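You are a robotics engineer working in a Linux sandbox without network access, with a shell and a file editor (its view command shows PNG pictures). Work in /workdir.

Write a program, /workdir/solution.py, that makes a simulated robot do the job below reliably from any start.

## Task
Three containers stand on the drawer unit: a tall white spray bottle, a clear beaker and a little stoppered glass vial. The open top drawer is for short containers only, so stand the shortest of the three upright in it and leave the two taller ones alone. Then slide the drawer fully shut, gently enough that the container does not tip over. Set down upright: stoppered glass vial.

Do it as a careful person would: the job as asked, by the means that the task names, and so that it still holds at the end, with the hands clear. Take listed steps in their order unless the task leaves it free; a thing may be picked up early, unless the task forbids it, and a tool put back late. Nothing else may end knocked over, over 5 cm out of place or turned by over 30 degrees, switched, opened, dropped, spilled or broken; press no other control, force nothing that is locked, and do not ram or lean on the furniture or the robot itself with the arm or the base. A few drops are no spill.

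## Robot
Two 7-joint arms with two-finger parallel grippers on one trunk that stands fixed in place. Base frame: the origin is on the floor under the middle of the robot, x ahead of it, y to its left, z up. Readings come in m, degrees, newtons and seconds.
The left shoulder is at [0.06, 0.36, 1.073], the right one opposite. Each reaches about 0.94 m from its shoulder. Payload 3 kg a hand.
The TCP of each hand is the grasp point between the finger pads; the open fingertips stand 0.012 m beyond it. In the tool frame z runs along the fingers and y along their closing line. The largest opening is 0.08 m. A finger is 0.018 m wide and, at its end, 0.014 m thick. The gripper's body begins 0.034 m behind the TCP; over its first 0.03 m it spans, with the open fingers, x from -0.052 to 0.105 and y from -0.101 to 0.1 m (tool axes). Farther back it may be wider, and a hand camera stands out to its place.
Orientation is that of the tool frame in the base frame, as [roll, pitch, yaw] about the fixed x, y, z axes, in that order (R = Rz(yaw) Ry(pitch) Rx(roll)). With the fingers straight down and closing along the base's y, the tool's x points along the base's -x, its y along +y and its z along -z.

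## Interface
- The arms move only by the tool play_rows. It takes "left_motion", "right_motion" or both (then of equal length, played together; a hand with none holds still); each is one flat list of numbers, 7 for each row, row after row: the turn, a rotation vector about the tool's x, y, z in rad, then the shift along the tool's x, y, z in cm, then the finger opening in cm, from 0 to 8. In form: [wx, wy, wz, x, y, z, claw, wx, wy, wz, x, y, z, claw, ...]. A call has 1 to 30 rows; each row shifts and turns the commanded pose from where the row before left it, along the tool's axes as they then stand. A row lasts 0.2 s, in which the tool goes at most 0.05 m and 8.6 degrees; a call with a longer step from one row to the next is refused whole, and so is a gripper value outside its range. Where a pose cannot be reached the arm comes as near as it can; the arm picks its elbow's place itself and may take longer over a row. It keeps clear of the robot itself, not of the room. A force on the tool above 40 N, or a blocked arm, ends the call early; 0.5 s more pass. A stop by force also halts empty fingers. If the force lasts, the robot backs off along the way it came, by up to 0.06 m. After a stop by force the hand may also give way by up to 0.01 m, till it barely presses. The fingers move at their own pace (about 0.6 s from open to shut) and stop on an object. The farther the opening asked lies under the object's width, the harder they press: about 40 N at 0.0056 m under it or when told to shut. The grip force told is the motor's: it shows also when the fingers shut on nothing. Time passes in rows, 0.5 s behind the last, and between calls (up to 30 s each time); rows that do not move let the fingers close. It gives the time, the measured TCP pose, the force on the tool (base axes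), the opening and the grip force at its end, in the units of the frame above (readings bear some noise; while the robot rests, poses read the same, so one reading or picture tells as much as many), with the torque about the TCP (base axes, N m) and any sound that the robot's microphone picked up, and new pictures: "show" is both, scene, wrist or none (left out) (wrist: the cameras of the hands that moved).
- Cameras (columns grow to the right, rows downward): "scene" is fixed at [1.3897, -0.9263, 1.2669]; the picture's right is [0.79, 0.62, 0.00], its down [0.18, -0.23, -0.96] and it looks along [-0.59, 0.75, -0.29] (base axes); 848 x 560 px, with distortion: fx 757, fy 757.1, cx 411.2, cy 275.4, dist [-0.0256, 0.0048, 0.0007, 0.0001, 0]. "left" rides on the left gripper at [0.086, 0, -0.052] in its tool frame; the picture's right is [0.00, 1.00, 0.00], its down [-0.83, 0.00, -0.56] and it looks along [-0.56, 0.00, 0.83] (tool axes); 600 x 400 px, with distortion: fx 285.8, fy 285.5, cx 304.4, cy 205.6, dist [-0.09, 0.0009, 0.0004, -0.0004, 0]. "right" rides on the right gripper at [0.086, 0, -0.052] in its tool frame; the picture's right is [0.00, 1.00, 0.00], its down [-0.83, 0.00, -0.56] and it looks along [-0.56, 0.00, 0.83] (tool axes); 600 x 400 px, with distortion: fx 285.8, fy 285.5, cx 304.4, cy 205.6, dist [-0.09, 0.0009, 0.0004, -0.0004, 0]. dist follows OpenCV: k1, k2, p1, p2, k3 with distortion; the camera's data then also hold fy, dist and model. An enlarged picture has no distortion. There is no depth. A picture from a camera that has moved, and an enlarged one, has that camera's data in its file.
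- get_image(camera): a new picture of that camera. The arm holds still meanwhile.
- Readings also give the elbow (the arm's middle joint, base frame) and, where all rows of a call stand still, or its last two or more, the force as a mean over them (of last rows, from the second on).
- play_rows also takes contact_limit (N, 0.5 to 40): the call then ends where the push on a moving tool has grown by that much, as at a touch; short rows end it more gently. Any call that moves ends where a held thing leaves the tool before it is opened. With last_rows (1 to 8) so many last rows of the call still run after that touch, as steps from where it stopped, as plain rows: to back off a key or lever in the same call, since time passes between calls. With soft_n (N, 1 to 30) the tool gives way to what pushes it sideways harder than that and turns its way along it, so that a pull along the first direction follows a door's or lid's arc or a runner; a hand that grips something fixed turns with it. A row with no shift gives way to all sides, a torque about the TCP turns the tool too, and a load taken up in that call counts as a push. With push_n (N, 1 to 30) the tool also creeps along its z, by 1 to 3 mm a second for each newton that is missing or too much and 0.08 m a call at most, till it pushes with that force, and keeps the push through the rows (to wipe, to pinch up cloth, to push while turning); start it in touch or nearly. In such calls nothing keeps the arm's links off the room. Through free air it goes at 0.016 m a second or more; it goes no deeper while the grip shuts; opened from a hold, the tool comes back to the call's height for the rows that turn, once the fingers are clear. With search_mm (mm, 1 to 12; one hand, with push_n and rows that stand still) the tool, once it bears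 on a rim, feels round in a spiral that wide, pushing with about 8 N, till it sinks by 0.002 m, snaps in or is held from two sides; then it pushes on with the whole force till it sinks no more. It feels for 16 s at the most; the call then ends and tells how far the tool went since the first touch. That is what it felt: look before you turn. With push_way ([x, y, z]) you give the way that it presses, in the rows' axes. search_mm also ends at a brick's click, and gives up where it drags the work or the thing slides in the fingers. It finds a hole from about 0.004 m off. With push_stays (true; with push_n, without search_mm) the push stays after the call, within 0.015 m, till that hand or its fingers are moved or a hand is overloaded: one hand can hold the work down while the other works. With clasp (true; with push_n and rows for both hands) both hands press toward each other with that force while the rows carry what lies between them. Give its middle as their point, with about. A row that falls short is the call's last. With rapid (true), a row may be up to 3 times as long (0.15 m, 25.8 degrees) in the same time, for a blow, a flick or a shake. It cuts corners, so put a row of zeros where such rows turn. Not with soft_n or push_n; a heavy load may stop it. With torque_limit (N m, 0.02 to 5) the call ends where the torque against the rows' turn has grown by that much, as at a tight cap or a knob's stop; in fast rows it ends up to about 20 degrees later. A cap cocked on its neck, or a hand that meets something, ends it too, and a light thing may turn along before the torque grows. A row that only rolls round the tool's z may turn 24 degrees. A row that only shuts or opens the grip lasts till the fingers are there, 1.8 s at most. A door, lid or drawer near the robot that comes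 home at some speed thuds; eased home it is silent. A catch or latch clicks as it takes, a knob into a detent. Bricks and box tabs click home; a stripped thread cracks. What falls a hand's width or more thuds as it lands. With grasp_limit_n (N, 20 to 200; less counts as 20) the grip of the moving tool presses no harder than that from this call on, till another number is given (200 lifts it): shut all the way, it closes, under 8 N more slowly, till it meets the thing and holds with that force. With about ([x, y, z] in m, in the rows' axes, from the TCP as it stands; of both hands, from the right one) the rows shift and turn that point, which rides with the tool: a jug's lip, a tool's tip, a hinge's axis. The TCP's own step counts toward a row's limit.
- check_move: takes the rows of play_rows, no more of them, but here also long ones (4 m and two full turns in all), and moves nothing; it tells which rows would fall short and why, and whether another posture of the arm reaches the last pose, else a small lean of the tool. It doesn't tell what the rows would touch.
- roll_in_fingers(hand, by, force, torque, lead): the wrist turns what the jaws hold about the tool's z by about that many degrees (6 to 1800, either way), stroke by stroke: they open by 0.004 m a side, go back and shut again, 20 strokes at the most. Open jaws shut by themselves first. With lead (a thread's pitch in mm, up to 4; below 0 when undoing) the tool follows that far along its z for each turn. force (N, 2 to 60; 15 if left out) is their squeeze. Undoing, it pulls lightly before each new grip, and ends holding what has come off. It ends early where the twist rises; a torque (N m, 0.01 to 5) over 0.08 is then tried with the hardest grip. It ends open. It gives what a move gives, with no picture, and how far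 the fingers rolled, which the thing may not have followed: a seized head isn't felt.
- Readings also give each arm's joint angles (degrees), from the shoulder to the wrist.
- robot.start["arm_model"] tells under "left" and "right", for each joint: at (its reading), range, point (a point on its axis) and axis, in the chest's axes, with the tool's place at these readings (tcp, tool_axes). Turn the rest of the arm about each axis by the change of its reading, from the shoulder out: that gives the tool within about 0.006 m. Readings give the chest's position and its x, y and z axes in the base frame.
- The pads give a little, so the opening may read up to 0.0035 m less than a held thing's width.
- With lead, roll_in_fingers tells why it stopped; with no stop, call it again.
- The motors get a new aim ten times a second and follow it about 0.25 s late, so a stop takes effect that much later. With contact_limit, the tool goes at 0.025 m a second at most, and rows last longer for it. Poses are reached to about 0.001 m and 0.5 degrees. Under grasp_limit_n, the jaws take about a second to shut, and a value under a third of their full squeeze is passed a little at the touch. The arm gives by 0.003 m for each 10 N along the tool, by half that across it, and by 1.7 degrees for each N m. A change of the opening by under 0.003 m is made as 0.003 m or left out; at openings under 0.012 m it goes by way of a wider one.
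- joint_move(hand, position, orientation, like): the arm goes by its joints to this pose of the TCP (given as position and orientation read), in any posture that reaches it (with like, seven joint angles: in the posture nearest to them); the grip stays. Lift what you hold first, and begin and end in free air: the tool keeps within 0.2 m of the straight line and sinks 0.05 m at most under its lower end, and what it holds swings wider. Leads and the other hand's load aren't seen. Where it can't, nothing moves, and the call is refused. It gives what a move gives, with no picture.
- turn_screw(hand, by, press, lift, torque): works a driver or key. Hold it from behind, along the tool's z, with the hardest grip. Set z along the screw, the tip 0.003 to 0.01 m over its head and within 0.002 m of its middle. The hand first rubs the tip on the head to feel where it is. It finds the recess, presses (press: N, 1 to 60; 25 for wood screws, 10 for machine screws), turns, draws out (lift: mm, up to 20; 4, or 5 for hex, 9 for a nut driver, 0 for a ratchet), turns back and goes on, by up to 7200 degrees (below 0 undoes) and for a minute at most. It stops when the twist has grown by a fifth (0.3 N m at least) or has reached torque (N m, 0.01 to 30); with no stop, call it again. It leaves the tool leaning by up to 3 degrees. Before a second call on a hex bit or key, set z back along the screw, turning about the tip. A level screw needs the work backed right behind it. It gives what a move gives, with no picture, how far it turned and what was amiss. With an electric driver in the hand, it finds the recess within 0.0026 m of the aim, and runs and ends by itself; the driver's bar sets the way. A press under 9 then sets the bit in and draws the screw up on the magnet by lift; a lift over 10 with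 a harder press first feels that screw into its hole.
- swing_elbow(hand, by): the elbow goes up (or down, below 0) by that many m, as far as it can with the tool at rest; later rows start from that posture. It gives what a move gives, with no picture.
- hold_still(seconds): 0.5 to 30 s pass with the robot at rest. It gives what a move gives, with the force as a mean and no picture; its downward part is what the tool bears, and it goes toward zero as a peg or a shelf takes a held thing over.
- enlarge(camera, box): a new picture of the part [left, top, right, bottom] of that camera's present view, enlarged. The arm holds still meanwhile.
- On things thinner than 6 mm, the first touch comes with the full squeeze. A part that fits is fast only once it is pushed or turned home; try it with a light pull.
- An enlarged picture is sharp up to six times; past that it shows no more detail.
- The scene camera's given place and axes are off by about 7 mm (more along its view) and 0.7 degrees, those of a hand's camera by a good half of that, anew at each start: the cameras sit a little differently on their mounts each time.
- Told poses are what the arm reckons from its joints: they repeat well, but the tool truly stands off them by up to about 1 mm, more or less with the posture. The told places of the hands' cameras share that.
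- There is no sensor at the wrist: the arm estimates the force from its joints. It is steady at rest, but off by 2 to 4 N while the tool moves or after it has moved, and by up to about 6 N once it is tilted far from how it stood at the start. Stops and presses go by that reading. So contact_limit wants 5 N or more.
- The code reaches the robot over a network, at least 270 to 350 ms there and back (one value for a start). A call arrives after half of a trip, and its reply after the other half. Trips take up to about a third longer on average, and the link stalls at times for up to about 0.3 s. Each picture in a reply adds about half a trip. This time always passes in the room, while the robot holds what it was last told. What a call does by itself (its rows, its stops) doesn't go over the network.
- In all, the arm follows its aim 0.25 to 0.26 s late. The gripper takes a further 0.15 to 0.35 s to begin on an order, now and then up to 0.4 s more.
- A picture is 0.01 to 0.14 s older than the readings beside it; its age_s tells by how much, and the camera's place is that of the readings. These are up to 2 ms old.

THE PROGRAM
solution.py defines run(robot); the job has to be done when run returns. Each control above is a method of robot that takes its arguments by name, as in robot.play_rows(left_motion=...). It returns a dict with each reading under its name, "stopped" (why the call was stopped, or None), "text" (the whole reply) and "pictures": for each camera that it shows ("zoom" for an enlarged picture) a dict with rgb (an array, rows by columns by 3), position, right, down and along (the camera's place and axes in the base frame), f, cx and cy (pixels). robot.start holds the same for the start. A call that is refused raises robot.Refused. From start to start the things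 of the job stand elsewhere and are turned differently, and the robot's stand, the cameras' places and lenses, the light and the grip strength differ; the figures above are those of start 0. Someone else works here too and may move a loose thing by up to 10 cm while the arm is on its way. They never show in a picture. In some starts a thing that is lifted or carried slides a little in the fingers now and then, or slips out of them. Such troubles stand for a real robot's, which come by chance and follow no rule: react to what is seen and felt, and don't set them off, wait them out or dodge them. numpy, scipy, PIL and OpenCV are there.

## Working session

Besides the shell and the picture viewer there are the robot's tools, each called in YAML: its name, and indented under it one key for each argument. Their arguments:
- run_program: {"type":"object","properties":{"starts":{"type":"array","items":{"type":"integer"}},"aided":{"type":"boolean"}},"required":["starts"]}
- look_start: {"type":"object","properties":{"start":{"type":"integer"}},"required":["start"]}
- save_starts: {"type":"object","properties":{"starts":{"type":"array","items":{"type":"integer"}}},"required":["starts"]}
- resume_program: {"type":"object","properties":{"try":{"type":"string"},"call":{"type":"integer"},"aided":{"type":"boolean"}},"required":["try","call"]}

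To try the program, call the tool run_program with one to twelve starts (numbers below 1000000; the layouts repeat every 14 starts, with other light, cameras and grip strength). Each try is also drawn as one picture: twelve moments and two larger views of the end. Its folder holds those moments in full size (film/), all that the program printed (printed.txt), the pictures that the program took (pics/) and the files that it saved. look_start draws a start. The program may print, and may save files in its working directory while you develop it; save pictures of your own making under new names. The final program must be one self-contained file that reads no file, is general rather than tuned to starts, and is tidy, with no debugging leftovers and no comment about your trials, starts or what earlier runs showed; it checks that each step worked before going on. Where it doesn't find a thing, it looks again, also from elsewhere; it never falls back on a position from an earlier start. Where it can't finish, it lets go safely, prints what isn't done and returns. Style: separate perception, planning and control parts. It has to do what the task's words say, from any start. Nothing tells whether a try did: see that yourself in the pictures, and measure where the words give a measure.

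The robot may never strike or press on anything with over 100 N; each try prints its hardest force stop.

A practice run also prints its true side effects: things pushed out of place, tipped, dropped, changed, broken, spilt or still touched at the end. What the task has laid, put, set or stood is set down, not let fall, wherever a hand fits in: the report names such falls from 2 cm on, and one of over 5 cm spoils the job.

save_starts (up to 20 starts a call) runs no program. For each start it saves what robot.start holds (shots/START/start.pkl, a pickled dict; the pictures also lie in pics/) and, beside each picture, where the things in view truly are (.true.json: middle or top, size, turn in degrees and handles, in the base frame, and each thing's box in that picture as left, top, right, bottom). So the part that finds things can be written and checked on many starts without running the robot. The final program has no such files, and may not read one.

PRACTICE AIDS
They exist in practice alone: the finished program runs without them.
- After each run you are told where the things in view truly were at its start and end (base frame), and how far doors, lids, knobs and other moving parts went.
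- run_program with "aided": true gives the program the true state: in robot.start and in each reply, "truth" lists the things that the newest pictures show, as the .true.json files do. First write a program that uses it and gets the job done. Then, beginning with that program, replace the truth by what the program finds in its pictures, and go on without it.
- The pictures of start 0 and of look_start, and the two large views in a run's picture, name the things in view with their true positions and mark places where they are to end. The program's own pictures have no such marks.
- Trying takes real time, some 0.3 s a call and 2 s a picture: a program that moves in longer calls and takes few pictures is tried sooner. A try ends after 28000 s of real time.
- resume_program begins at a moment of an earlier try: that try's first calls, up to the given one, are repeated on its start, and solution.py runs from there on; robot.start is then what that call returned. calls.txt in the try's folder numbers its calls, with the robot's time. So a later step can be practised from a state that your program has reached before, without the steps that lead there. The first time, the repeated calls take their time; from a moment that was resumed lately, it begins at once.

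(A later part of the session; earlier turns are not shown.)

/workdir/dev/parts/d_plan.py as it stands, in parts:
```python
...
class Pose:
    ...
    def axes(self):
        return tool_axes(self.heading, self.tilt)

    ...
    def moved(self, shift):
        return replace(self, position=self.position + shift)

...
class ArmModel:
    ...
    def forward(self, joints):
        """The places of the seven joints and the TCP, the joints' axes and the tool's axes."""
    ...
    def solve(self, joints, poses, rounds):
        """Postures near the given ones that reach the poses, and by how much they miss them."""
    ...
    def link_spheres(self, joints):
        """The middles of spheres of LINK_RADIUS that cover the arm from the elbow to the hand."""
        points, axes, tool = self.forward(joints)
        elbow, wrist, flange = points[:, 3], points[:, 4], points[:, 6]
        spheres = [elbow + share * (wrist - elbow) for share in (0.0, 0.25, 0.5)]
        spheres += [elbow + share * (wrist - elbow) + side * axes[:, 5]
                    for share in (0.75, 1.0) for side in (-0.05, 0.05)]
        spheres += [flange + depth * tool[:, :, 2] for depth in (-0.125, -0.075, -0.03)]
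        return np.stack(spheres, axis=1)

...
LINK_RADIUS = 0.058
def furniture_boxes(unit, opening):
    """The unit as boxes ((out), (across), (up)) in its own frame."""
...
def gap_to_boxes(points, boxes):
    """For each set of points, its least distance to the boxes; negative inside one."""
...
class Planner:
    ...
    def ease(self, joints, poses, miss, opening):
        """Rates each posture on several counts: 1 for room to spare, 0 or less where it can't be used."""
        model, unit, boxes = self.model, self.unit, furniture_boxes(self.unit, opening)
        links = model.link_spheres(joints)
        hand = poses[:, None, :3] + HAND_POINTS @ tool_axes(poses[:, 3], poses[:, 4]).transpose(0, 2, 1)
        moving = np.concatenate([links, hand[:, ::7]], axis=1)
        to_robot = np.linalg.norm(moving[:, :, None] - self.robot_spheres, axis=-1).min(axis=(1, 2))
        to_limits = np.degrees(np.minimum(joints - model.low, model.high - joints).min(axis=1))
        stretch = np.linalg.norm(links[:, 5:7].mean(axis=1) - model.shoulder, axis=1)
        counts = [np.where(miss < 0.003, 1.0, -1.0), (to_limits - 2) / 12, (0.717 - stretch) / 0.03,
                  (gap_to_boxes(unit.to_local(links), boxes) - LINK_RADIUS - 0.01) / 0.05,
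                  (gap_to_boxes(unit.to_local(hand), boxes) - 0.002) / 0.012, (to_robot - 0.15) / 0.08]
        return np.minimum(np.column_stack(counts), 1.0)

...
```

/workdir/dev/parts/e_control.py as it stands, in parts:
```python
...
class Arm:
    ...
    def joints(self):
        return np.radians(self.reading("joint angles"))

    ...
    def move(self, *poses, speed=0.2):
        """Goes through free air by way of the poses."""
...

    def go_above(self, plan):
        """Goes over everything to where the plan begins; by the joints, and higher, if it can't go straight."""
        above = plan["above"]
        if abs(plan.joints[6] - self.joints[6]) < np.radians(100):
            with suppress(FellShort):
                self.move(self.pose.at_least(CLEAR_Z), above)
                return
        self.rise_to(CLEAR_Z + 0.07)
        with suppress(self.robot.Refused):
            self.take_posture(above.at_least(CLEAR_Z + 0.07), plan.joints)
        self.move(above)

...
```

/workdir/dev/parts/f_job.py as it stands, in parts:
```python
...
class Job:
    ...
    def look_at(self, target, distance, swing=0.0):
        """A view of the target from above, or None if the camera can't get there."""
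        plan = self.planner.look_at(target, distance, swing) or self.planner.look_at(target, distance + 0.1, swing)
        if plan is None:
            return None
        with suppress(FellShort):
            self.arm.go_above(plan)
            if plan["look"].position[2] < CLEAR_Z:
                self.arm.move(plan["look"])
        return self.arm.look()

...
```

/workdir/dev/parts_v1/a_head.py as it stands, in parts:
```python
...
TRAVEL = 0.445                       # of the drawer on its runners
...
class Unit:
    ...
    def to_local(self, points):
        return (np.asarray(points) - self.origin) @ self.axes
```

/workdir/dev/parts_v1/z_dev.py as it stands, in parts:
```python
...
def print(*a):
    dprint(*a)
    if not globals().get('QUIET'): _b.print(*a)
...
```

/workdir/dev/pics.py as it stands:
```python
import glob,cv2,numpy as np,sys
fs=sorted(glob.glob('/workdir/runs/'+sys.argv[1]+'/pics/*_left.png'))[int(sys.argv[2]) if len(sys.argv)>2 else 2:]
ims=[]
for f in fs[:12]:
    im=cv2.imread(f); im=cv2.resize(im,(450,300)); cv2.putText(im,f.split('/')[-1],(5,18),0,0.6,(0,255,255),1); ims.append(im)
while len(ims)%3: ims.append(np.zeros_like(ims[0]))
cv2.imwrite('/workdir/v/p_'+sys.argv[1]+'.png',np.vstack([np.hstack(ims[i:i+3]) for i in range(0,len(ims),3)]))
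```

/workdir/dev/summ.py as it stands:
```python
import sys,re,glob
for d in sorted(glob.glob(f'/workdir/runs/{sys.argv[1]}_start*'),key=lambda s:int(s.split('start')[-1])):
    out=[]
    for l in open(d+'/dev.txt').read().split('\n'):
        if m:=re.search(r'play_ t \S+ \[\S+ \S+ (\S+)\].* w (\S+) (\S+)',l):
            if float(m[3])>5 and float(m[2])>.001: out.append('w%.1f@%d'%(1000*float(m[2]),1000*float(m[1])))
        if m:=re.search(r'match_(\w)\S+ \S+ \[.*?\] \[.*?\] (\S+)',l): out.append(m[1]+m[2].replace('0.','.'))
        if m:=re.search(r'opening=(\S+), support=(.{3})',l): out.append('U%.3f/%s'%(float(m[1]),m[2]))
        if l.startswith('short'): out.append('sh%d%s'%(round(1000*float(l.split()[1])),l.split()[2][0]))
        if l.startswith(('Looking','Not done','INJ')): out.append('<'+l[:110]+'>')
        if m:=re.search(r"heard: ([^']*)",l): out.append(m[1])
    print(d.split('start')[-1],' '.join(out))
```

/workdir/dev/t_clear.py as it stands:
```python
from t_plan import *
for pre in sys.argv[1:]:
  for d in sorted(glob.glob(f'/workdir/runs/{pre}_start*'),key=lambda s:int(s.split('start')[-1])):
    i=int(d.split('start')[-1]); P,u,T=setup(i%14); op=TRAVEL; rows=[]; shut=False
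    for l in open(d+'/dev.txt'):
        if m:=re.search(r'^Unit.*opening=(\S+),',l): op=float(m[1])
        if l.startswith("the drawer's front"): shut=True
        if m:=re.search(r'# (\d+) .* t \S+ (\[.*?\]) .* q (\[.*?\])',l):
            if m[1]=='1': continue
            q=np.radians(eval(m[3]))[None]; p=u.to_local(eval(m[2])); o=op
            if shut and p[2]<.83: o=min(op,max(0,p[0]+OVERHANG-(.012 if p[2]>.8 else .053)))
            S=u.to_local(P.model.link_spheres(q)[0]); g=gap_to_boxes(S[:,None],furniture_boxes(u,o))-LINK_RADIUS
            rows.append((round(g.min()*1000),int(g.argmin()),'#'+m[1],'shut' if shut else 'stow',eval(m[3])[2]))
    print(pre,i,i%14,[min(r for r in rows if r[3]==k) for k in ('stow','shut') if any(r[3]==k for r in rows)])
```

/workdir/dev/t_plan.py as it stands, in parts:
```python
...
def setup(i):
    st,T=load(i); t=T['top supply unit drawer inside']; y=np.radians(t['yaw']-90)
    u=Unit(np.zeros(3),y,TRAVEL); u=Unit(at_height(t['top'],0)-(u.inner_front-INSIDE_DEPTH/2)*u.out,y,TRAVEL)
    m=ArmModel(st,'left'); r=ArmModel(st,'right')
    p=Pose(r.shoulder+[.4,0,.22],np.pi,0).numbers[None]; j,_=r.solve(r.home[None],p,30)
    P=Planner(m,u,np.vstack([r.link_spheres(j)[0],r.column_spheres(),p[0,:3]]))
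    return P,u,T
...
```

```bash
cd /workdir/dev && R=$(ls ../runs | tail -1 | cut -c1-3); python summ.py $R; python t_clear.py $R
```

```text
2002 U0.447/8.5 U0.447/8.9 s2.3 s3.0 <INJ stopper toward -105> s2.0 s2.8 n3.3 w22.6@889 w22.6@908 w21.8@909 w21.8@788 w21.8@748 s3.7 sh-1F U0.288/8.9 s3.1 click sh3T
2005 U0.447/7.5 U0.445/8.5 s2.0 s2.4 <INJ stopper toward -54> s.6 l.4 l.1 l.3 s.4 l.3 l1.0 l1.2 <INJ skew 54 tilt 47 47> w51.1@888 w51.1@906 w51.1@906 w51.1@785 w51.1@746 l1.3 <INJ skew -180 tilt -21 -21> w20.7@746 w20.7@764 w20.7@765 w20.7@784 w20.7@785 w19.6@748 l1.5 <INJ skew 0 tilt -21 53> w21.5@745 w21.5@764 w21.5@764 w21.5@797 w21.5@797 w21.5@760 w21.5@760 s3.0 sh1F U0.251/8.5 s2.4 click sh0T
2007 U0.435/8.5 U0.443/9.6 s2.2 s2.4 <INJ stopper toward 33> l1.0 l1.5 <INJ skew 0 tilt 36 36> w22.0@887 w22.0@906 w21.6@905 w20.8@905 w20.8@784 w20.8@746 l1.5 <INJ skew 0 tilt -21 53> w20.8@745 w20.8@764 w20.8@764 w20.8@796 w20.8@796 w20.8@757 s3.2 sh0F U0.249/9.6 s3.0 click sh-1T
2012 U0.447/7.9 U0.447/8.5 s2.7 s2.9 <INJ stopper toward 21> l1.1 l1.4 <INJ skew 0 tilt 36 36> w22.1@887 w22.1@906 w22.1@906 w21.8@906 w21.6@785 w21.6@746 l1.4 <INJ skew 0 tilt -21 53> w22.3@745 w22.3@764 w22.3@765 w22.3@796 w22.3@797 w22.3@757 s3.1 sh1F U0.251/8.5 s2.9 click sh1T
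2014 U0.447/8.4 U0.443/9.7 s2.3 s2.7 <INJ stopper toward 89> s2.5 s2.9 n3.7 w23.1@888 w23.1@909 w23.1@908 w23.1@789 w22.9@747 s3.3 sh-1F U0.328/9.7 s3.2 click sh-2T
2016 U0.435/7.6 U0.443/7.0 s1.9 s2.0 <INJ stopper toward 80> l.6 l.5 l.3 s.1 l.5 l.4 l.9 l.8 l1.1 <INJ skew -90 tilt 36 36> w51.0@888 w51.0@906 w51.0@906 w51.0@786 w51.0@746 l1.1 <INJ skew 0 tilt -21 53> w22.0@745 w22.0@764 w22.0@765 w22.0@796 w22.0@796 w22.0@758 s2.9 sh1F U0.249/7.0 s1.9 click sh3T
2019 U0.447/10. U0.447/9.1 s1.9 s2.7 <INJ stopper toward 95> s2.1 s2.7 n3.7 w22.2@890 w22.2@909 w22.2@908 w22.2@788 w22.2@749 s3.2 sh0F U0.290/9.1 s2.7 click sh-1T
2021 U0.435/9.3 U0.445/9.8 s1.9 s2.5 <INJ stopper toward -96> s1.6 s2.4 n3.2 w22.0@889 w22.0@909 w22.0@908 w22.0@787 w22.0@747 s3.2 sh0F U0.286/9.8 s2.3 click sh1T
2033 U0.447/9.5 U0.445/9.5 s1.8 s2.8 <INJ stopper toward -15> l.6 l1.4 <INJ skew 0 tilt 47 47> w22.1@887 w22.1@906 w22.1@907 w21.8@785 w21.8@745 l1.2 <INJ skew 0 tilt 20 20> w23.1@745 w23.1@764 w23.1@764 w23.1@783 w22.8@786 w22.8@745 l1.6 <INJ skew 0 tilt -21 53> w22.4@746 w22.4@763 w22.4@765 w21.1@796 w21.1@797 w21.1@759 s3.2 sh1F U0.250/9.5 s2.6 click sh1T
2047 U0.435/9.1 U0.443/9.0 s1.9 s2.6 <INJ stopper toward 18> s.6 l.2 l.3 l.3 l.9 l1.3 <INJ skew -18 tilt 47 47> w22.3@887 w22.3@906 w22.3@907 w22.0@792 w22.0@916 w22.0@887 <Looking again: stopped in row 14 (left hand): the arm was blocked; the commanded pose is now the measured one.> l1.0 <INJ skew 0 tilt 47 47> w22.3@888 w22.3@906 w22.3@906 w22.3@784 w22.3@760 w22.0@759 l1.2 <INJ skew 0 tilt -21 53> w22.0@745 w22.0@764 w22.0@764 w22.0@796 w22.0@758 s3.4 sh0F U0.328/9.0 s2.5 click sh-1T
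023 2002 0 [(60, 6, '#12', 'stow', 5), (66, 9, '#38', 'shut', 7)]
023 2005 3 [(15, 3, '#41', 'stow', -41), (64, 9, '#86', 'shut', -30)]
023 2007 5 [(46, 6, '#39', 'stow', 1), (63, 9, '#58', 'shut', 0)]
023 2012 10 [(46, 6, '#39', 'stow', 1), (64, 9, '#55', 'shut', -29)]
023 2014 12 [(65, 9, '#22', 'stow', -2), (68, 9, '#37', 'shut', -3)]
023 2016 0 [(21, 5, '#40', 'stow', -52), (67, 9, '#68', 'shut', -28)]
023 2019 3 [(51, 5, '#27', 'stow', 0), (66, 9, '#38', 'shut', -2)]
023 2021 5 [(53, 5, '#27', 'stow', 0), (66, 9, '#38', 'shut', 6)]
023 2033 3 [(36, 5, '#26', 'stow', -3), (68, 9, '#69', 'shut', -30)]
023 2047 3 [(17, 5, '#47', 'stow', -61), (63, 9, '#74', 'shut', 0)]
```

```bash
cd /workdir/runs; grep -n "" 023_start2047/dev.txt | sed -n '30,92p' | grep -v match_ | cut -d: -f2- | sed 's/array//g; s/position=//g; s/  */ /g' | cut -c1-210 | grep -v get_image; grep "^the vial" 023_start2047/dev.txt | sed "s/.*'grip'/'grip'/; s/array//g; s/position=//g; s/\(\.[0-9][0-9][0-9]\)[0-9]*/\1/g" | cut -c1-600
```

```text
 # 23 play_ t 55.3 [0.8976, 0.1761, 1.1453] [179.6, -39.7, -12.3] F [-0.9, 0.2, -0.5] w 0.0 27.9 q [17, 40, -8, 65, 8, 36, -184] 
 # 25 play_ t 59.6 [0.9006, 0.2655, 1.0113] [179.8, -40.1, -6.4] F [-0.8, -0.9, -2.0] w 0.0 28.0 q [13, 44, -8, 79, 12, 18, -188] 
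the vial Plan(poses={'above': Pose(([0.9327, 0.2594, 0.995 ]), heading=6.204645490839841, tilt=0.8203047484373349), 'near': Pose(([0.9327, 0.2594, 0.935 ]), heading=6.204645490839841, tilt=0.8203047484373349), 
INJ skew -18 tilt 47 47
 # 27 play_ t 66.7 [0.9323, 0.2595, 0.9949] [-179.7, -47.1, -4.3] F [-1.8, -1.1, -1.5] w 0.0799 0.0 q [14, 52, -10, 71, 12, 11, -184] 
 # 28 play_ t 68.5 [0.9329, 0.2603, 0.9343] [-179.7, -47.0, -4.9] F [0.0, 0.1, 0.2] w 0.0799 0.1 q [12, 58, -7, 69, 10, 6, -184] 
 # 29 play_ t 70.7 [0.972, 0.2558, 0.8876] [179.9, -46.7, -4.4] F [-1.3, 0.8, -0.7] w 0.0799 0.0 q [10, 78, -8, 39, 8, 17, -180] 
 # 30 play_ t 74.2 [0.972, 0.2558, 0.8878] [179.8, -46.8, -4.4] F [-1.2, 1.0, -0.8] w 0.0223 21.5 q [10, 78, -8, 39, 8, 17, -180] 
 # 31 play_ t 75.7 [0.9737, 0.2561, 0.9064] [-179.8, -47.0, -4.6] F [-0.1, 0.5, -1.8] w 0.0223 21.2 q [10, 75, -8, 41, 8, 17, -180] 
 # 32 play_ t 78.0 [0.8877, 0.1697, 0.9073] [179.7, -47.0, -4.3] F [0.0, 1.3, -1.8] w 0.0223 21.5 q [26, 56, -15, 79, 11, 0, -174] 
 # 33 play_ t 81.9 [0.7882, 0.0061, 0.7926] [179.9, -47.2, 34.1] F [-0.8, 0.4, -0.4] w 0.022 21.2 q [66, 85, -59, 66, 20, 37, -105] stopped in row 14 (left hand): the arm was blocked; the commanded pose is now 
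 # 34 play_ t 88.4 [0.9722, 0.2567, 0.916] [-179.9, -47.2, -4.5] F [-1.4, -1.1, -1.7] w 0.022 20.6 q [12, 73, -12, 44, 16, 17, -184] ['stops so far: 1']
 # 35 play_ t 93.6 [0.9731, 0.2558, 0.8879] [-179.8, -47.2, -4.6] F [-1.2, -0.2, -0.5] w 0.022 20.2 q [12, 79, -12, 38, 15, 17, -182] stopped in row 21 (left hand): the force on the tool changed by as much as w
 # 36 play_ t 95.2 [0.9731, 0.2558, 0.8879] [-179.8, -47.2, -4.5] F [-1.2, -0.1, -1.0] w 0.0562 0.1 q [12, 79, -12, 38, 15, 17, -182] ['stops so far: 1']
Looking again: stopped in row 14 (left hand): the arm was blocked; the commanded pose is now the measured one.
 # 37 play_ t 97.2 [0.9736, 0.2564, 0.9944] [179.8, -46.8, -4.2] F [-0.6, 0.9, -2.1] w 0.0562 0.1 q [12, 65, -11, 47, 13, 22, -182] ['stops so far: 1']
 # 38 play_ t 99.1 [0.8941, 0.2644, 1.0106] [-179.7, -40.5, -6.8] F [0.6, -0.4, -1.4] w 0.0562 0.1 q [15, 42, -10, 81, 15, 17, -190] ['stops so far: 1']
the vial Plan(poses={'above': Pose(([0.931 , 0.2577, 0.995 ]), heading=-0.04363323129985843, tilt=0.8203047484373349), 'near': Pose(([0.931 , 0.2577, 0.935 ]), heading=-0.04363323129985843, tilt=0.8203047484373
INJ skew 0 tilt 47 47
 # 40 play_ t 105.6 [0.9311, 0.2588, 0.9944] [179.9, -46.5, -2.5] F [-1.7, 0.4, -1.2] w 0.0799 0.1 q [16, 52, -13, 71, 14, 12, -183] ['stops so far: 1']
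 # 41 play_ t 107.3 [0.9311, 0.257, 0.9343] [179.8, -47.2, -2.4] F [0.5, 0.1, 0.2] w 0.0799 0.0 q [15, 58, -11, 70, 14, 6, -182] ['stops so far: 1']
 # 42 play_ t 109.5 [0.971, 0.2553, 0.8885] [-180.0, -46.9, -2.5] F [-1.4, -0.3, -1.1] w 0.0799 0.1 q [13, 77, -14, 41, 15, 17, -179] ['stops so far: 1']
 # 43 play_ t 113.1 [0.971, 0.2552, 0.8883] [179.9, -47.0, -2.4] F [-1.8, -0.4, -1.2] w 0.0223 20.8 q [13, 77, -14, 41, 15, 16, -179] ['stops so far: 1']
 # 44 play_ t 114.5 [0.9717, 0.2564, 0.9063] [179.9, -46.8, -2.4] F [-0.5, 0.8, -2.8] w 0.0223 21.1 q [13, 74, -14, 43, 15, 17, -180] ['stops so far: 1']
 # 45 play_ t 116.6 [0.888, 0.1725, 0.9061] [179.9, -46.9, -2.4] F [0.1, 2.8, -0.8] w 0.0223 20.9 q [28, 56, -19, 79, 15, 1, -173] ['stops so far: 1']
 # 46 play_ t 122.7 [0.6516, 0.0815, 0.7843] [179.3, -47.3, 95.5] F [-0.6, 1.4, 0.6] w 0.0223 21.3 q [72, 85, -65, 67, 29, 86, -66] ['stops so far: 1']
 # 47 play_ t 127.5 [0.6534, 0.0806, 0.7604] [179.5, -46.7, 95.3] F [-1.5, 1.6, -0.5] w 0.0223 20.7 q [69, 85, -61, 65, 27, 84, -63] stopped in row 20 (left hand): the arm was blocked (forearm on something outs
 # 48 play_ t 129.1 [0.6536, 0.0804, 0.7598] [180.0, -46.7, 94.9] F [-1.4, 2.3, -0.4] w 0.022 20.4 q [69, 85, -61, 64, 27, 84, -63] stopped in row 4 (left hand): the arm was blocked (forearm on something outsid
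 # 49 play_ t 130.6 [0.6535, 0.0805, 0.7598] [180.0, -46.7, 94.9] F [-1.3, 2.3, -0.4] w 0.0562 0.0 q [69, 85, -61, 64, 27, 84, -63] ['stops so far: 3']
 # 50 play_ t 133.3 [0.6542, 0.0804, 0.995] [-180.0, -46.6, 94.9] F [-1.6, 1.4, -1.9] w 0.0562 0.0 q [74, 68, -72, 68, 18, 97, -73] ['stops so far: 3']
 # 51 play_ t 134.9 [0.654, 0.0799, 1.0648] [-180.0, -46.5, 94.9] F [-0.4, 0.6, -1.6] w 0.0562 0.1 q [72, 65, -74, 62, 16, 103, -76] ['stops so far: 3']
 # 52 joint t 138.6 [0.5951, 0.1075, 1.0653] [-179.9, -33.9, -25.3] F [-0.3, 0.9, -1.4] w 0.0562 0.1 q [35, -3, -10, 136, -2, 13, -179] ['stops so far: 3']
 # 53 play_ t 140.1 [0.595, 0.1079, 0.9945] [179.7, -34.2, -25.0] F [-0.4, -0.4, -0.3] w 0.0562 0.0 q [34, 5, -7, 139, 6, 2, -185] ['stops so far: 3']
 # 54 play_ t 141.9 [0.596, 0.1085, 0.8765] [-179.7, -33.9, -25.4] F [-1.4, -0.1, 0.0] w 0.0562 0.1 q [24, 22, 3, 138, 8, -14, -187] ['stops so far: 3']
the vial Plan(poses={'above': Pose(([0.653 , 0.1083, 0.995 ]), heading=1.6318828506146976, tilt=-0.3665191429188092), 'near': Pose(([0.653 , 0.1083, 0.8068]), heading=1.6318828506146976, tilt=-0.366519142918809
INJ skew 0 tilt -21 53
 # 56 play_ t 147.8 [0.5949, 0.1089, 1.0644] [-179.7, -33.8, -25.4] F [-1.0, -0.3, -2.4] w 0.0799 0.0 q [32, -3, -7, 136, -2, 12, -179] ['stops so far: 3']
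 # 57 joint t 151.3 [0.6525, 0.1083, 1.0649] [180.0, 21.2, 93.4] F [-1.3, 0.8, 0.0] w 0.0799 0.1 q [14, 13, 5, 106, 23, 55, -80] ['stops so far: 3']
 # 58 play_ t 152.7 [0.6533, 0.1087, 0.9941] [180.0, 21.2, 93.4] F [-1.7, -0.7, 0.7] w 0.0799 0.2 q [11, 18, 9, 110, 23, 47, -83] ['stops so far: 3']
 # 59 play_ t 156.1 [0.6535, 0.11, 0.808] [179.9, 20.5, 93.7] F [-1.4, 0.1, 1.0] w 0.0799 0.0 q [10, 37, 12, 110, 26, 28, -90] ['stops so far: 3']
 # 60 play_ t 158.5 [0.6537, 0.0885, 0.7454] [-179.7, 21.1, 93.8] F [0.0, -0.1, 0.4] w 0.0799 0.0 q [11, 46, 13, 105, 27, 23, -91] ['stops so far: 3']
 # 61 play_ t 162.4 [0.6542, 0.088, 0.7455] [-179.8, 21.1, 93.5] F [-0.9, -0.1, 0.4] w 0.022 21.2 q [11, 47, 13, 105, 26, 23, -91] ['stops so far: 3']
 # 62 play_ t 163.8 [0.654, 0.0888, 0.7647] [-179.8, 21.1, 93.5] F [-0.8, -0.7, -1.9] w 0.022 21.1 q [11, 44, 13, 106, 26, 24, -90] ['stops so far: 3']
 # 63 play_ t 164.9 [0.6539, 0.0886, 0.7646] [179.7, 20.9, 93.3] F [-1.1, 0.2, -1.5] w 0.022 21.5 q [11, 44, 13, 107, 26, 24, -90] ['stops so far: 3']
 # 64 play_ t 171.0 [0.7871, 0.0052, 0.7968] [179.8, -52.9, 3.9] F [-1.9, 0.1, -1.1] w 0.022 21.7 q [55, 70, -44, 80, -45, 1, -81] ['stops so far: 3']
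 # 65 play_ t 177.5 [0.785, 0.0052, 0.7583] [179.8, -52.9, 3.9] F [-0.6, 1.3, 0.7] w 0.022 21.3 q [55, 75, -45, 76, -44, 0, -77] stopped in row 28 (left hand): the force on the tool changed by as much as was as
 # 66 play_ t 179.0 [0.7849, 0.0054, 0.7581] [179.8, -52.9, 3.9] F [-0.5, 1.5, 0.1] w 0.0558 0.1 q [55, 75, -45, 76, -44, 0, -77] ['stops so far: 3']
 # 67 play_ t 181.6 [0.785, 0.0054, 0.9944] [179.8, -53.0, 3.7] F [-0.7, 0.8, -3.5] w 0.0558 0.0 q [51, 42, -32, 90, -47, 12, -99] ['stops so far: 3']
 # 68 play_ t 184.2 [0.7135, 0.0403, 0.9963] [-179.7, -39.9, -26.4] F [-1.1, -0.2, -0.6] w 0.0558 0.0 q [8, 26, 16, 111, -34, 5, -153] ['stops so far: 3']
 # 69 play_ t 186.0 [0.7132, 0.0399, 0.8687] [-179.8, -39.9, -26.3] F [-1.7, 1.0, -0.1] w 0.0558 0.1 q [25, 40, -6, 107, -42, -9, -140] ['stops so far: 3']
the drawer's front Plan(poses={'above': Pose(([ 0.4181, -0.0696, 0.995 ]), heading=7.0773101168370065, tilt=0.2617993877991494), 'ready': Pose(([ 0.4181, -0.0696, 0.82 ]), heading=7.0773101168370065, tilt=0.261
'grip': Pose(([0.972, 0.256, 0.887]), heading=6.204, tilt=0.820), 'lifted': Pose(([0.972, 0.256, 0.906]), heading=6.204, tilt=0.820), 'brink': Pose(([0.888 , 0.17  , 0.906]), heading=6.204, tilt=0.820), 'over': Pose(([0.786, 0.005, 0.906]), heading=6.876, tilt=0.820), 'down': Pose(([0.786, 0.005, 0.745]), heading=6.876, tilt=0.820)}, cost=3.178, joints=([ 0.074,  0.897,  0.043,  1.230, -0.203 ,  0.198, -2.951 ]))
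'grip': Pose(([0.971, 0.255, 0.887]), heading=-0.043, tilt=0.820), 'lifted': Pose(([0.971, 0.255, 0.906]), heading=-0.043, tilt=0.820), 'brink': Pose(([0.888, 0.171, 0.906]), heading=-0.043, tilt=0.820), 'over': Pose(([0.651 , 0.081, 0.906]), heading=1.654, tilt=0.820), 'down': Pose(([0.651 , 0.081, 0.745]), heading=1.654, tilt=0.820)}, cost=1.208, joints=([ 0.091,  0.891 ,  0.017,  1.237 , -0.263,  0.201, -2.852]))
'grip': Pose(([0.654, 0.088, 0.745]), heading=1.631, tilt=-0.366), 'lifted': Pose(([0.654, 0.088, 0.764]), heading=1.631, tilt=-0.366), 'brink': Pose(([0.654, 0.088, 0.764]), heading=1.631, tilt=-0.366), 'over': Pose(([0.786, 0.005, 0.797 ]), heading=0.061, tilt=0.925), 'down': Pose(([0.786, 0.005, 0.757 ]), heading=0.061, tilt=0.925)}, cost=0.188, joints=([ 0.263,  0.306 ,  0.078,  1.911,  0.433,  0.826, -1.453]))
```

View /workdir/runs/023_start2047/film.png

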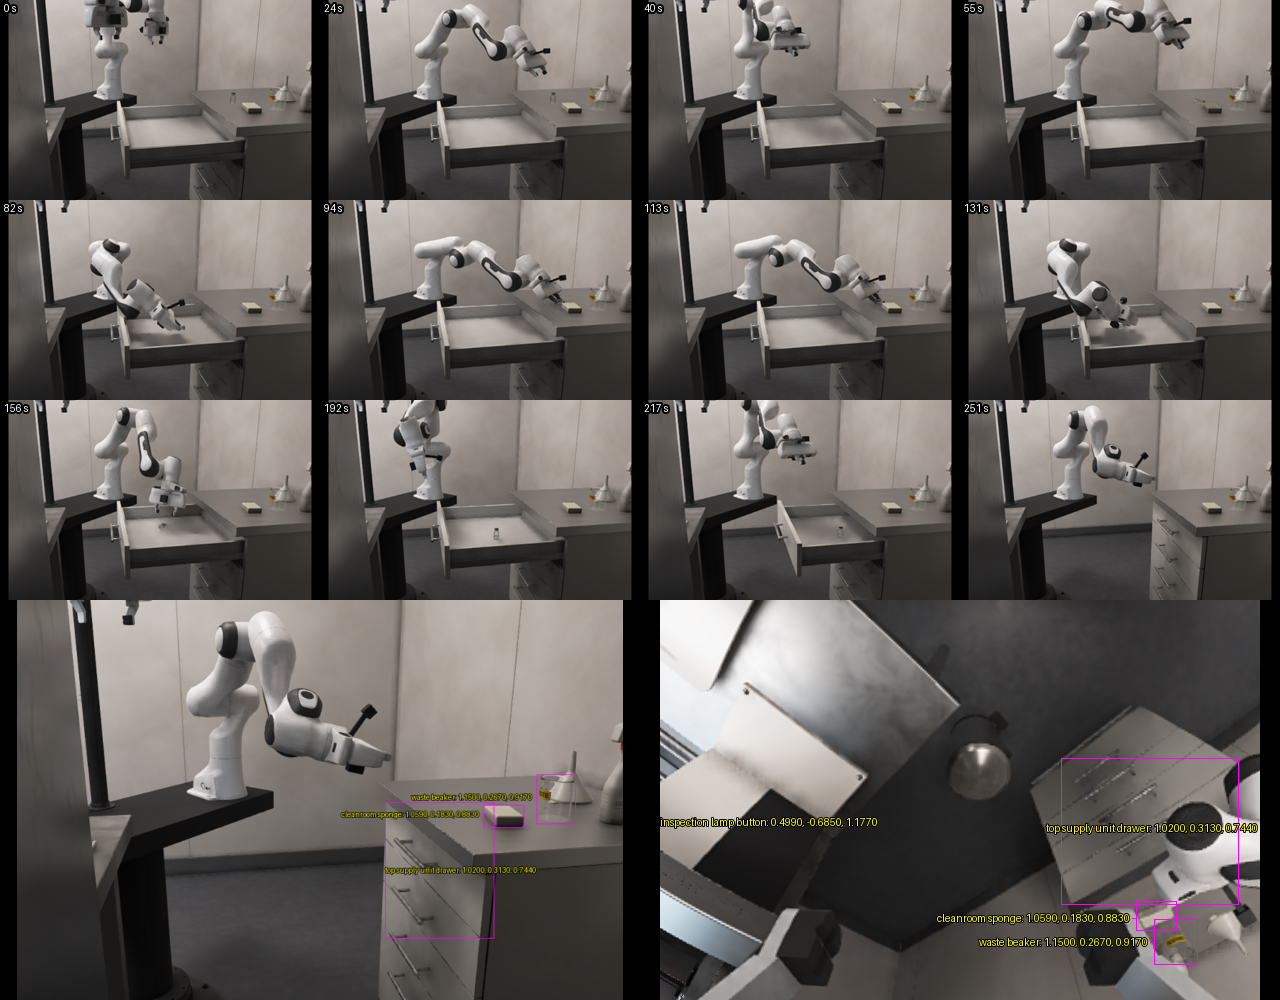

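```bash
cd /workdir/dev && grep -l "blocked" ../runs/*/dev.txt; grep -h "blocked" ../runs/*/dev.txt | sed 's/.* q /q /' | cut -c1-220; cat > t_link.py <<'EOF'
from t_plan import *
P,u,T=setup(3); B=furniture_boxes(u,TRAVEL)
for q in ([66,85,-59,66,20,37,-105],[69,85,-61,64,27,84,-63]):
    pts,ax,tool=P.model.forward(np.radians([q])); e,w=pts[0,3],pts[0,4]
    print('tcp',pts[0,7],'wrist',u.to_local(w),'axis5',ax[0,5]@u.axes,'fore',(w-e)@u.axes)
    for share in (.25,.5,.62,.75,.88,1):
        print(share,[round(1000*(gap_to_boxes(u.to_local(e+share*(w-e)+s*ax[0,5])[None,None],B)[0]-LINK_RADIUS)) for s in (.05,0,-.03,-.05,-.065,-.08,-.09)])
def path(q,poses):
    q=q[None]
    for a,b in zip(poses,poses[1:]):
        for s in (1/3,2/3,1): q,_=P.model.solve(q,(np.array(a)*(1-s)+np.array(b)*s)[None],6)
    return np.degrees(q[0]).round()
for q0 in (np.radians([26,56,-15,79,11,0,-174]),np.array([0.074,0.897,0.043,1.230,-0.203,0.198,-2.951])):
    print(path(q0,[(.888,.17,.906,-.079,.82)]*2+[(.786,.005,.906,.593,.82),(.786,.005,.79,.593,.82)]),path(q0,[(.888,.17,.906,-.043,.82)]*2+[(.651,.081,.906,1.654,.82),(.651,.081,.76,1.654,.82)]))
EOF
python t_link.py
```

```text
../runs/012_start42/dev.txt
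../runs/022_start70003/dev.txt
../runs/023_start2047/dev.txt
q [70, 66, -46, 94, 7, 14, -113] stopped in row 15 (left hand): the arm was blocked; the commanded pose is now the measured one ['the left forearm leant on something, up to 21 N', 'stops so far: 1']
Looking again: stopped in row 15 (left hand): the arm was blocked; the commanded pose is now the measured one
q [66, 80, -52, 66, 17, 80, -59] stopped in row 26 (left hand): the arm was blocked (forearm on something outside); the commanded pose is now the measured one ['the left forearm leant on something, up to 32 N', 'stops so
q [65, 80, -52, 65, 17, 81, -59] stopped in row 3 (left hand): the arm was blocked; the commanded pose is now the measured one ['the left forearm leant on something, up to 27 N', 'stops so far: 2']
q [66, 85, -59, 66, 20, 37, -105] stopped in row 14 (left hand): the arm was blocked; the commanded pose is now the measured one ['the left forearm leant on something, up to 18 N', 'stops so far: 1']
Looking again: stopped in row 14 (left hand): the arm was blocked; the commanded pose is now the measured one.
q [69, 85, -61, 65, 27, 84, -63] stopped in row 20 (left hand): the arm was blocked (forearm on something outside); the commanded pose is now the measured one ['the left forearm leant on something, up to 31 N', 'stops so
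q [69, 85, -61, 64, 27, 84, -63] stopped in row 4 (left hand): the arm was blocked (forearm on something outside); the commanded pose is now the measured one ['the left forearm leant on something, up to 27 N', 'stops so 
tcp [0.7875 0.0089 0.7903] wrist [ 0.3014 -0.0634  0.9154] axis5 [-0.6976 -0.1342  0.7038] fore [-0.1662  0.3261 -0.1426]
0.25 [174, 139, 120, 109, 102, 97, 94]
0.5 [144, 103, 82, 68, 58, 49, 44]
0.62 [133, 89, 65, 50, 40, 29, 23]
0.75 [125, 78, 51, 34, 22, 11, 4]
0.88 [122, 73, 43, 24, 10, -4, -13]
1 [122, 73, 43, 23, 9, -6, -16]
tcp [0.6532 0.076  0.7606] wrist [ 0.3396 -0.0495  0.9324] axis5 [-0.7431 -0.1793  0.6447] fore [-0.1434  0.3425 -0.1281]
0.25 [177, 147, 133, 125, 121, 118, 117]
0.5 [146, 112, 94, 84, 78, 73, 70]
0.62 [134, 97, 78, 66, 58, 52, 49]
0.75 [122, 82, 61, 48, 39, 31, 27]
0.88 [114, 70, 46, 32, 22, 12, 6]
1 [110, 63, 36, 19, 7, -3, -10]
[  67.   86.  -60.   66.   22.   37. -106.] [ 71.  88. -65.  65.  31.  85. -65.]
[ 61.  78. -49.  67.   1.  35. -96.] [ 66.  80. -53.  66.  18.  82. -59.]
```

```bash
cd /workdir/dev && python - <<'EOF'
def sub(p,*pairs):
    s=open(p).read()
    for a,b in pairs:
        assert s.count(a)==1,a
        s=s.replace(a,b)
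    open(p,'w').write(s)
sub('parts/d_plan.py',
('''        spheres = [elbow + share * (wrist - elbow) for share in (0.0, 0.25, 0.5)]
        spheres += [elbow + share * (wrist - elbow) + side * axes[:, 5]
                    for share in (0.75, 1.0) for side in (-0.05, 0.05)]
''','''        spheres = [wrist + share * (elbow - wrist) for share in (0.0, 0.25, 0.5, 0.75, 1.0)]
        spheres += [wrist + share * (elbow - wrist) - bulge * axes[:, 5]
                    for share, bulge in ((0.0, 0.078), (0.2, 0.068), (0.4, 0.05))]
'''),
('''that cover the arm from the elbow to the hand."""''','''that cover the arm from the elbow to the hand, the
        wrist's first. The forearm bulges to one side."""'''),
('links[:, 5:7].mean(axis=1) - model.shoulder','links[:, 0] - model.shoulder'),
('- LINK_RADIUS - 0.01) / 0.05,','- LINK_RADIUS - 0.02) / 0.04,'))
sub('parts/e_control.py',
('''    def go_above(self, plan):
        """Goes over everything to where the plan begins; by the joints, and higher, if it can't go straight."""
''','''    def go_above(self, plan, in_posture=False):
        """Goes over everything to where the plan begins; by the joints, and higher, if it can't go straight
        or has to arrive in the plan's very posture."""
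'''),
('if abs(plan.joints[6] - self.joints[6])','if not in_posture and abs(plan.joints[6] - self.joints[6])'))
sub('parts/f_job.py',
('''        arm.go_above(plan)
        arm.move(plan["near"]''','''        arm.go_above(plan, in_posture=not vial.upright)
        arm.move(plan["near"]'''))
EOF
python t_clear.py 008 012 013 022 023 | awk '{printf "%s  ", $0; if (NR%2==0) print ""}' | sed "s/'//g"; echo; OMP_NUM_THREADS=1 python t_plan.py | tail -14; OMP_NUM_THREADS=1 python t_lie.py 3 0 7 1
```

```text
008 40 12 [(30, 5, #18, stow, 0), (65, 10, #30, shut, -2)]  008 41 13 [(40, 5, #18, stow, 0), (68, 10, #31, shut, -25)]  
008 42 0 [(20, 5, #18, stow, 1), (68, 10, #29, shut, -5)]  008 43 1 [(9, 5, #18, stow, 0), (65, 10, #29, shut, -7)]  
008 44 2 [(31, 5, #18, stow, 0), (65, 10, #29, shut, -1)]  008 45 3 [(10, 5, #18, stow, 1), (66, 10, #32, shut, -3)]  
008 46 4 [(23, 5, #18, stow, 0), (65, 10, #32, shut, -6)]  008 47 5 [(21, 5, #18, stow, 1), (64, 10, #29, shut, -22)]  
008 48 6 [(30, 5, #18, stow, 0), (64, 10, #29, shut, 1)]  008 49 7 [(45, 5, #19, stow, -1), (64, 10, #29, shut, -3)]  
008 50 8 [(42, 5, #17, stow, 0), (67, 10, #31, shut, -8)]  008 51 9 [(67, 10, #14, stow, 48), (72, 10, #44, shut, 116)]  
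012 23 9 [(52, 10, #39, stow, -18), (68, 10, #53, shut, 0)]  012 42 0 [(-1, 5, #33, stow, -46), (65, 10, #80, shut, -25)]  
012 44 2 [(0, 5, #31, stow, -56), (64, 10, #41, shut, -4)]  012 47 5 [(71, 10, #14, stow, 0)]  
012 48 6 [(37, 8, #37, stow, 17), (65, 10, #52, shut, -1)]  012 49 7 [(37, 8, #41, stow, 13), (64, 10, #56, shut, -4)]  
013 42 0 [(38, 5, #47, stow, 1), (69, 10, #66, shut, -30)]  013 43 1 [(22, 5, #58, stow, -37), (68, 10, #72, shut, -7)]  
013 46 4 [(45, 10, #52, stow, 16), (63, 10, #64, shut, -28)]  013 52 10 [(-5, 6, #35, stow, -52), (71, 10, #46, shut, 1)]  
013 53 11 [(49, 10, #31, stow, -44), (68, 10, #45, shut, -3)]  013 54 12 [(2, 6, #34, stow, -49), (67, 10, #48, shut, -2)]  
013 55 13 [(52, 10, #53, stow, 15), (67, 10, #66, shut, -1)]  013 57 1 [(44, 5, #44, stow, -39), (64, 10, #55, shut, 1)]  
022 70003 3 [(-7, 5, #21, stow, -52), (67, 10, #51, shut, 3)]  023 2002 0 [(35, 5, #27, stow, 1), (66, 10, #38, shut, 7)]  
023 2005 3 [(-3, 6, #41, stow, -41), (64, 10, #86, shut, -30)]  023 2007 5 [(45, 5, #39, stow, 1), (63, 10, #58, shut, 0)]  
023 2012 10 [(48, 0, #39, stow, 1), (64, 10, #55, shut, -29)]  023 2014 12 [(48, 5, #27, stow, 0), (68, 10, #37, shut, -3)]  
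023 2016 0 [(-5, 5, #40, stow, -52), (67, 10, #68, shut, -28)]  023 2019 3 [(26, 5, #27, stow, 0), (66, 10, #38, shut, -2)]  
023 2021 5 [(28, 5, #27, stow, 0), (66, 10, #38, shut, 6)]  023 2033 3 [(29, 5, #52, stow, 0), (68, 10, #69, shut, -30)]  
023 2047 3 [(-6, 5, #33, stow, -59), (63, 10, #74, shut, 0)]  
0 side-1 look 1.0 1.0 1.0 1.0 1.0 1.0 1.0 1.0 T1.6s 0.9 36 [0.16 0.05] cl 1.0 1.0 mv 1.0 -- -- | 1.0 1.0 1.0 1.0 | 1.0 1.0 1.0 1.0 | 1.0 1.0 1.0 1.0
1 side-1 look 1.0 1.0 1.0 1.0 1.0 1.0 1.0 1.0 T3.5s 1.0 36 [0.16 0.05] cl 1.0 1.0 mv 1.0 1.0 1.0 | 1.0 1.0 1.0 1.0 | 1.0 1.0 1.0 1.0 | 1.0 1.0 1.0 1.0
2 side-1 look 1.0 1.0 1.0 1.0 1.0 1.0 1.0 1.0 T3.3s 1.0 36 [0.16 0.05] cl 1.0 1.0 mv 1.0 1.0 1.0 | 1.0 1.0 1.0 1.0 | 1.0 1.0 1.0 1.0 | 1.0 1.0 1.0 1.0
3 side-1 look 1.0 1.0 1.0 1.0 1.0 1.0 1.0 1.0 T1.3s 0.3 36 [0.16 0.05] cl 1.0 1.0 mv 1.0 -- -- | 1.0 1.0 1.0 1.0 | 1.0 1.0 1.0 1.0 | 1.0 1.0 1.0 1.0
4 side-1 look 1.0 1.0 1.0 1.0 1.0 1.0 1.0 1.0 T3.7s 1.0 36 [0.16 0.05] cl 1.0 1.0 mv 0.9 1.0 1.0 | 1.0 1.0 1.0 1.0 | 1.0 1.0 1.0 1.0 | 1.0 1.0 1.0 1.0
5 side-1 look 1.0 1.0 1.0 1.0 1.0 1.0 1.0 1.0 T1.7s 0.9 36 [0.16 0.05] cl 1.0 1.0 mv 1.0 -- -- | 1.0 1.0 1.0 1.0 | 1.0 1.0 1.0 1.0 | 1.0 1.0 1.0 1.0
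6 side-1 look 1.0 1.0 1.0 1.0 1.0 1.0 1.0 1.0 T3.3s 1.0 36 [0.2  0.05] cl 1.0 1.0 mv 1.0 1.0 1.0 | 1.0 1.0 1.0 1.0 | 1.0 1.0 1.0 1.0 | 1.0 0.8 1.0 1.0
7 side-1 look 1.0 1.0 1.0 1.0 1.0 1.0 1.0 1.0 T3.4s 1.0 36 [0.2  0.05] cl 1.0 1.0 mv 1.0 1.0 1.0 | 0.7 1.0 1.0 1.0 | 0.7 0.9 1.0 1.0 | 0.7 0.7 1.0 1.0
8 side-1 look 1.0 1.0 1.0 1.0 1.0 1.0 1.0 1.0 T2.9s 1.0 36 [0.2  0.05] cl 1.0 1.0 mv 1.0 1.0 0.4 | 1.0 1.0 1.0 1.0 | 1.0 1.0 1.0 1.0 | 1.0 0.8 1.0 1.0
9 side-1 look 1.0 0.9 1.0 1.0 1.0 1.0 1.0 1.0 T3.2s 1.0 36 [0.24 0.1 ] cl 1.0 1.0 mv 1.0 1.0 1.0 | 1.0 1.0 1.0 1.0 | 1.0 1.0 1.0 1.0 | 1.0 1.0 1.0 1.0
10 side-1 look 1.0 1.0 1.0 1.0 1.0 1.0 1.0 1.0 T2.5s 1.0 36 [0.16 0.05] cl 1.0 1.0 mv 1.0 0.0 -- | 1.0 1.0 1.0 1.0 | 1.0 1.0 1.0 1.0 | 1.0 1.0 1.0 1.0
11 side-1 look 1.0 1.0 1.0 1.0 1.0 1.0 1.0 1.0 T3.2s 1.0 36 [0.2  0.05] cl 1.0 1.0 mv 1.0 1.0 1.0 | 0.7 1.0 1.0 1.0 | 0.7 0.9 1.0 1.0 | 0.7 0.7 1.0 1.0
12 side-1 look 1.0 1.0 1.0 1.0 1.0 1.0 1.0 1.0 T1.5s 1.0 36 [0.16 0.05] cl 1.0 1.0 mv 1.0 -- -- | 1.0 1.0 1.0 1.0 | 1.0 1.0 1.0 1.0 | 1.0 1.0 1.0 1.0
13 side-1 look 1.0 1.0 1.0 1.0 1.0 1.0 1.0 1.0 T2.6s 1.0 36 [0.2  0.05] cl 1.0 1.0 mv 1.0 1.0 1.0 | 0.7 1.0 1.0 1.0 | 0.7 0.9 1.0 1.0 | 0.7 0.7 1.0 1.0
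 3 r0.897 a0a0R a0R a1R e1R e0R e0R a2R a1R R R a2R e0R e0R e2R a1a0R 5.0s
      drawer -(0.11,0.13) R -(0.08,0.10) a0R R a0R e1R a0R a0R -(0.04,0.09) e2R a0R R R a0R e0R
 0 r0.880 a1R a0R a1R a2R e0R a1R a1R R R R a1R a2R e0R a2R a2R 4.2s
      drawer e0R -(0.29,0.18) a0R R -(0.04,0.10) R a0R a0R -(0.15,0.22) a0R R R -(0.31,0.19) R R a1R
 7 r0.773 a0R a0R a0R a0R R R R R R R R R a0R a0R a0R 6.9s
      drawer a2R -(0.13,0.16) -(0.29,0.13) R R -(0.35,0.13) a0R e0R R a0R e2R R -(0.03,0.15) -(0.12,0.17) a1R a2R
 1 r0.728 a0R a0R a0R R R R R R R R R R a0R a0R a0R 7.2s
      drawer a1R a0R a0R a0R R a2R e0R -(0.19,0.21) a0R -(0.08,0.21) R -(0.23,0.18) R e1R -(0.11,0.15) R
```

```bash
cd /workdir/dev && python pics.py 023_start2016 5; grep match_ ../runs/023_start2016/dev.txt | sed -n 3,12p; grep get_image ../runs/023_start2016/dev.txt | sed -n 5,14p | cut -c1-110
```

```text
     match_lying 0.87 [-0.279  0.123] [1.1444 0.2651] 0.6 -83
     match_lying 0.87 [-0.032  0.168] [1.0015 0.0586] 0.5 129
     match_lying 0.87 [-0.287  0.114] [1.1437 0.2771] 0.3 -79
     match_standing 0.728 [0.3577 0.0735] [ 0.6592 -0.1501] 0.1 0
     match_lying 0.87 [-0.158 -0.045] [0.94   0.2983] 0.5 81
     match_lying 0.728 [-0.0457  0.0695] [0.9416 0.1379] 0.4 -43
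     match_lying 0.87 [-0.163 -0.047] [0.9421 0.3032] 0.9 77
     match_lying 0.87 [-0.161 -0.047] [0.9407 0.3018] 0.8 81
     match_lying 0.87 [-0.16  -0.047] [0.94   0.3011] 1.1 81
     match_lying 0.728 [ 0.1555 -0.0515] [0.7138 0.0812] 1.1 157
  # 16 get_image {'camera': 'left'} [([0.941, 0.296, 0.881], 93)]
  # 18 get_image {'camera': 'left'} [([0.941, 0.296, 0.881], 93)]
  # 20 get_image {'camera': 'left'} [([0.941, 0.296, 0.881], 93)]
  # 22 get_image {'camera': 'left'} [([0.941, 0.296, 0.881], 93)]
  # 24 get_image {'camera': 'left'} [([0.941, 0.296, 0.881], 93)]
  # 26 get_image {'camera': 'left'} [([0.941, 0.296, 0.881], 93)]
  # 28 get_image {'camera': 'left'} [([0.941, 0.296, 0.881], 93)]
  # 30 get_image {'camera': 'left'} [([0.941, 0.296, 0.881], 93)]
  # 32 get_image {'camera': 'left'} [([0.941, 0.296, 0.881], 93)]
  # 45 get_image {'camera': 'left'} [([0.717, 0.079, 0.739], 93)]
```

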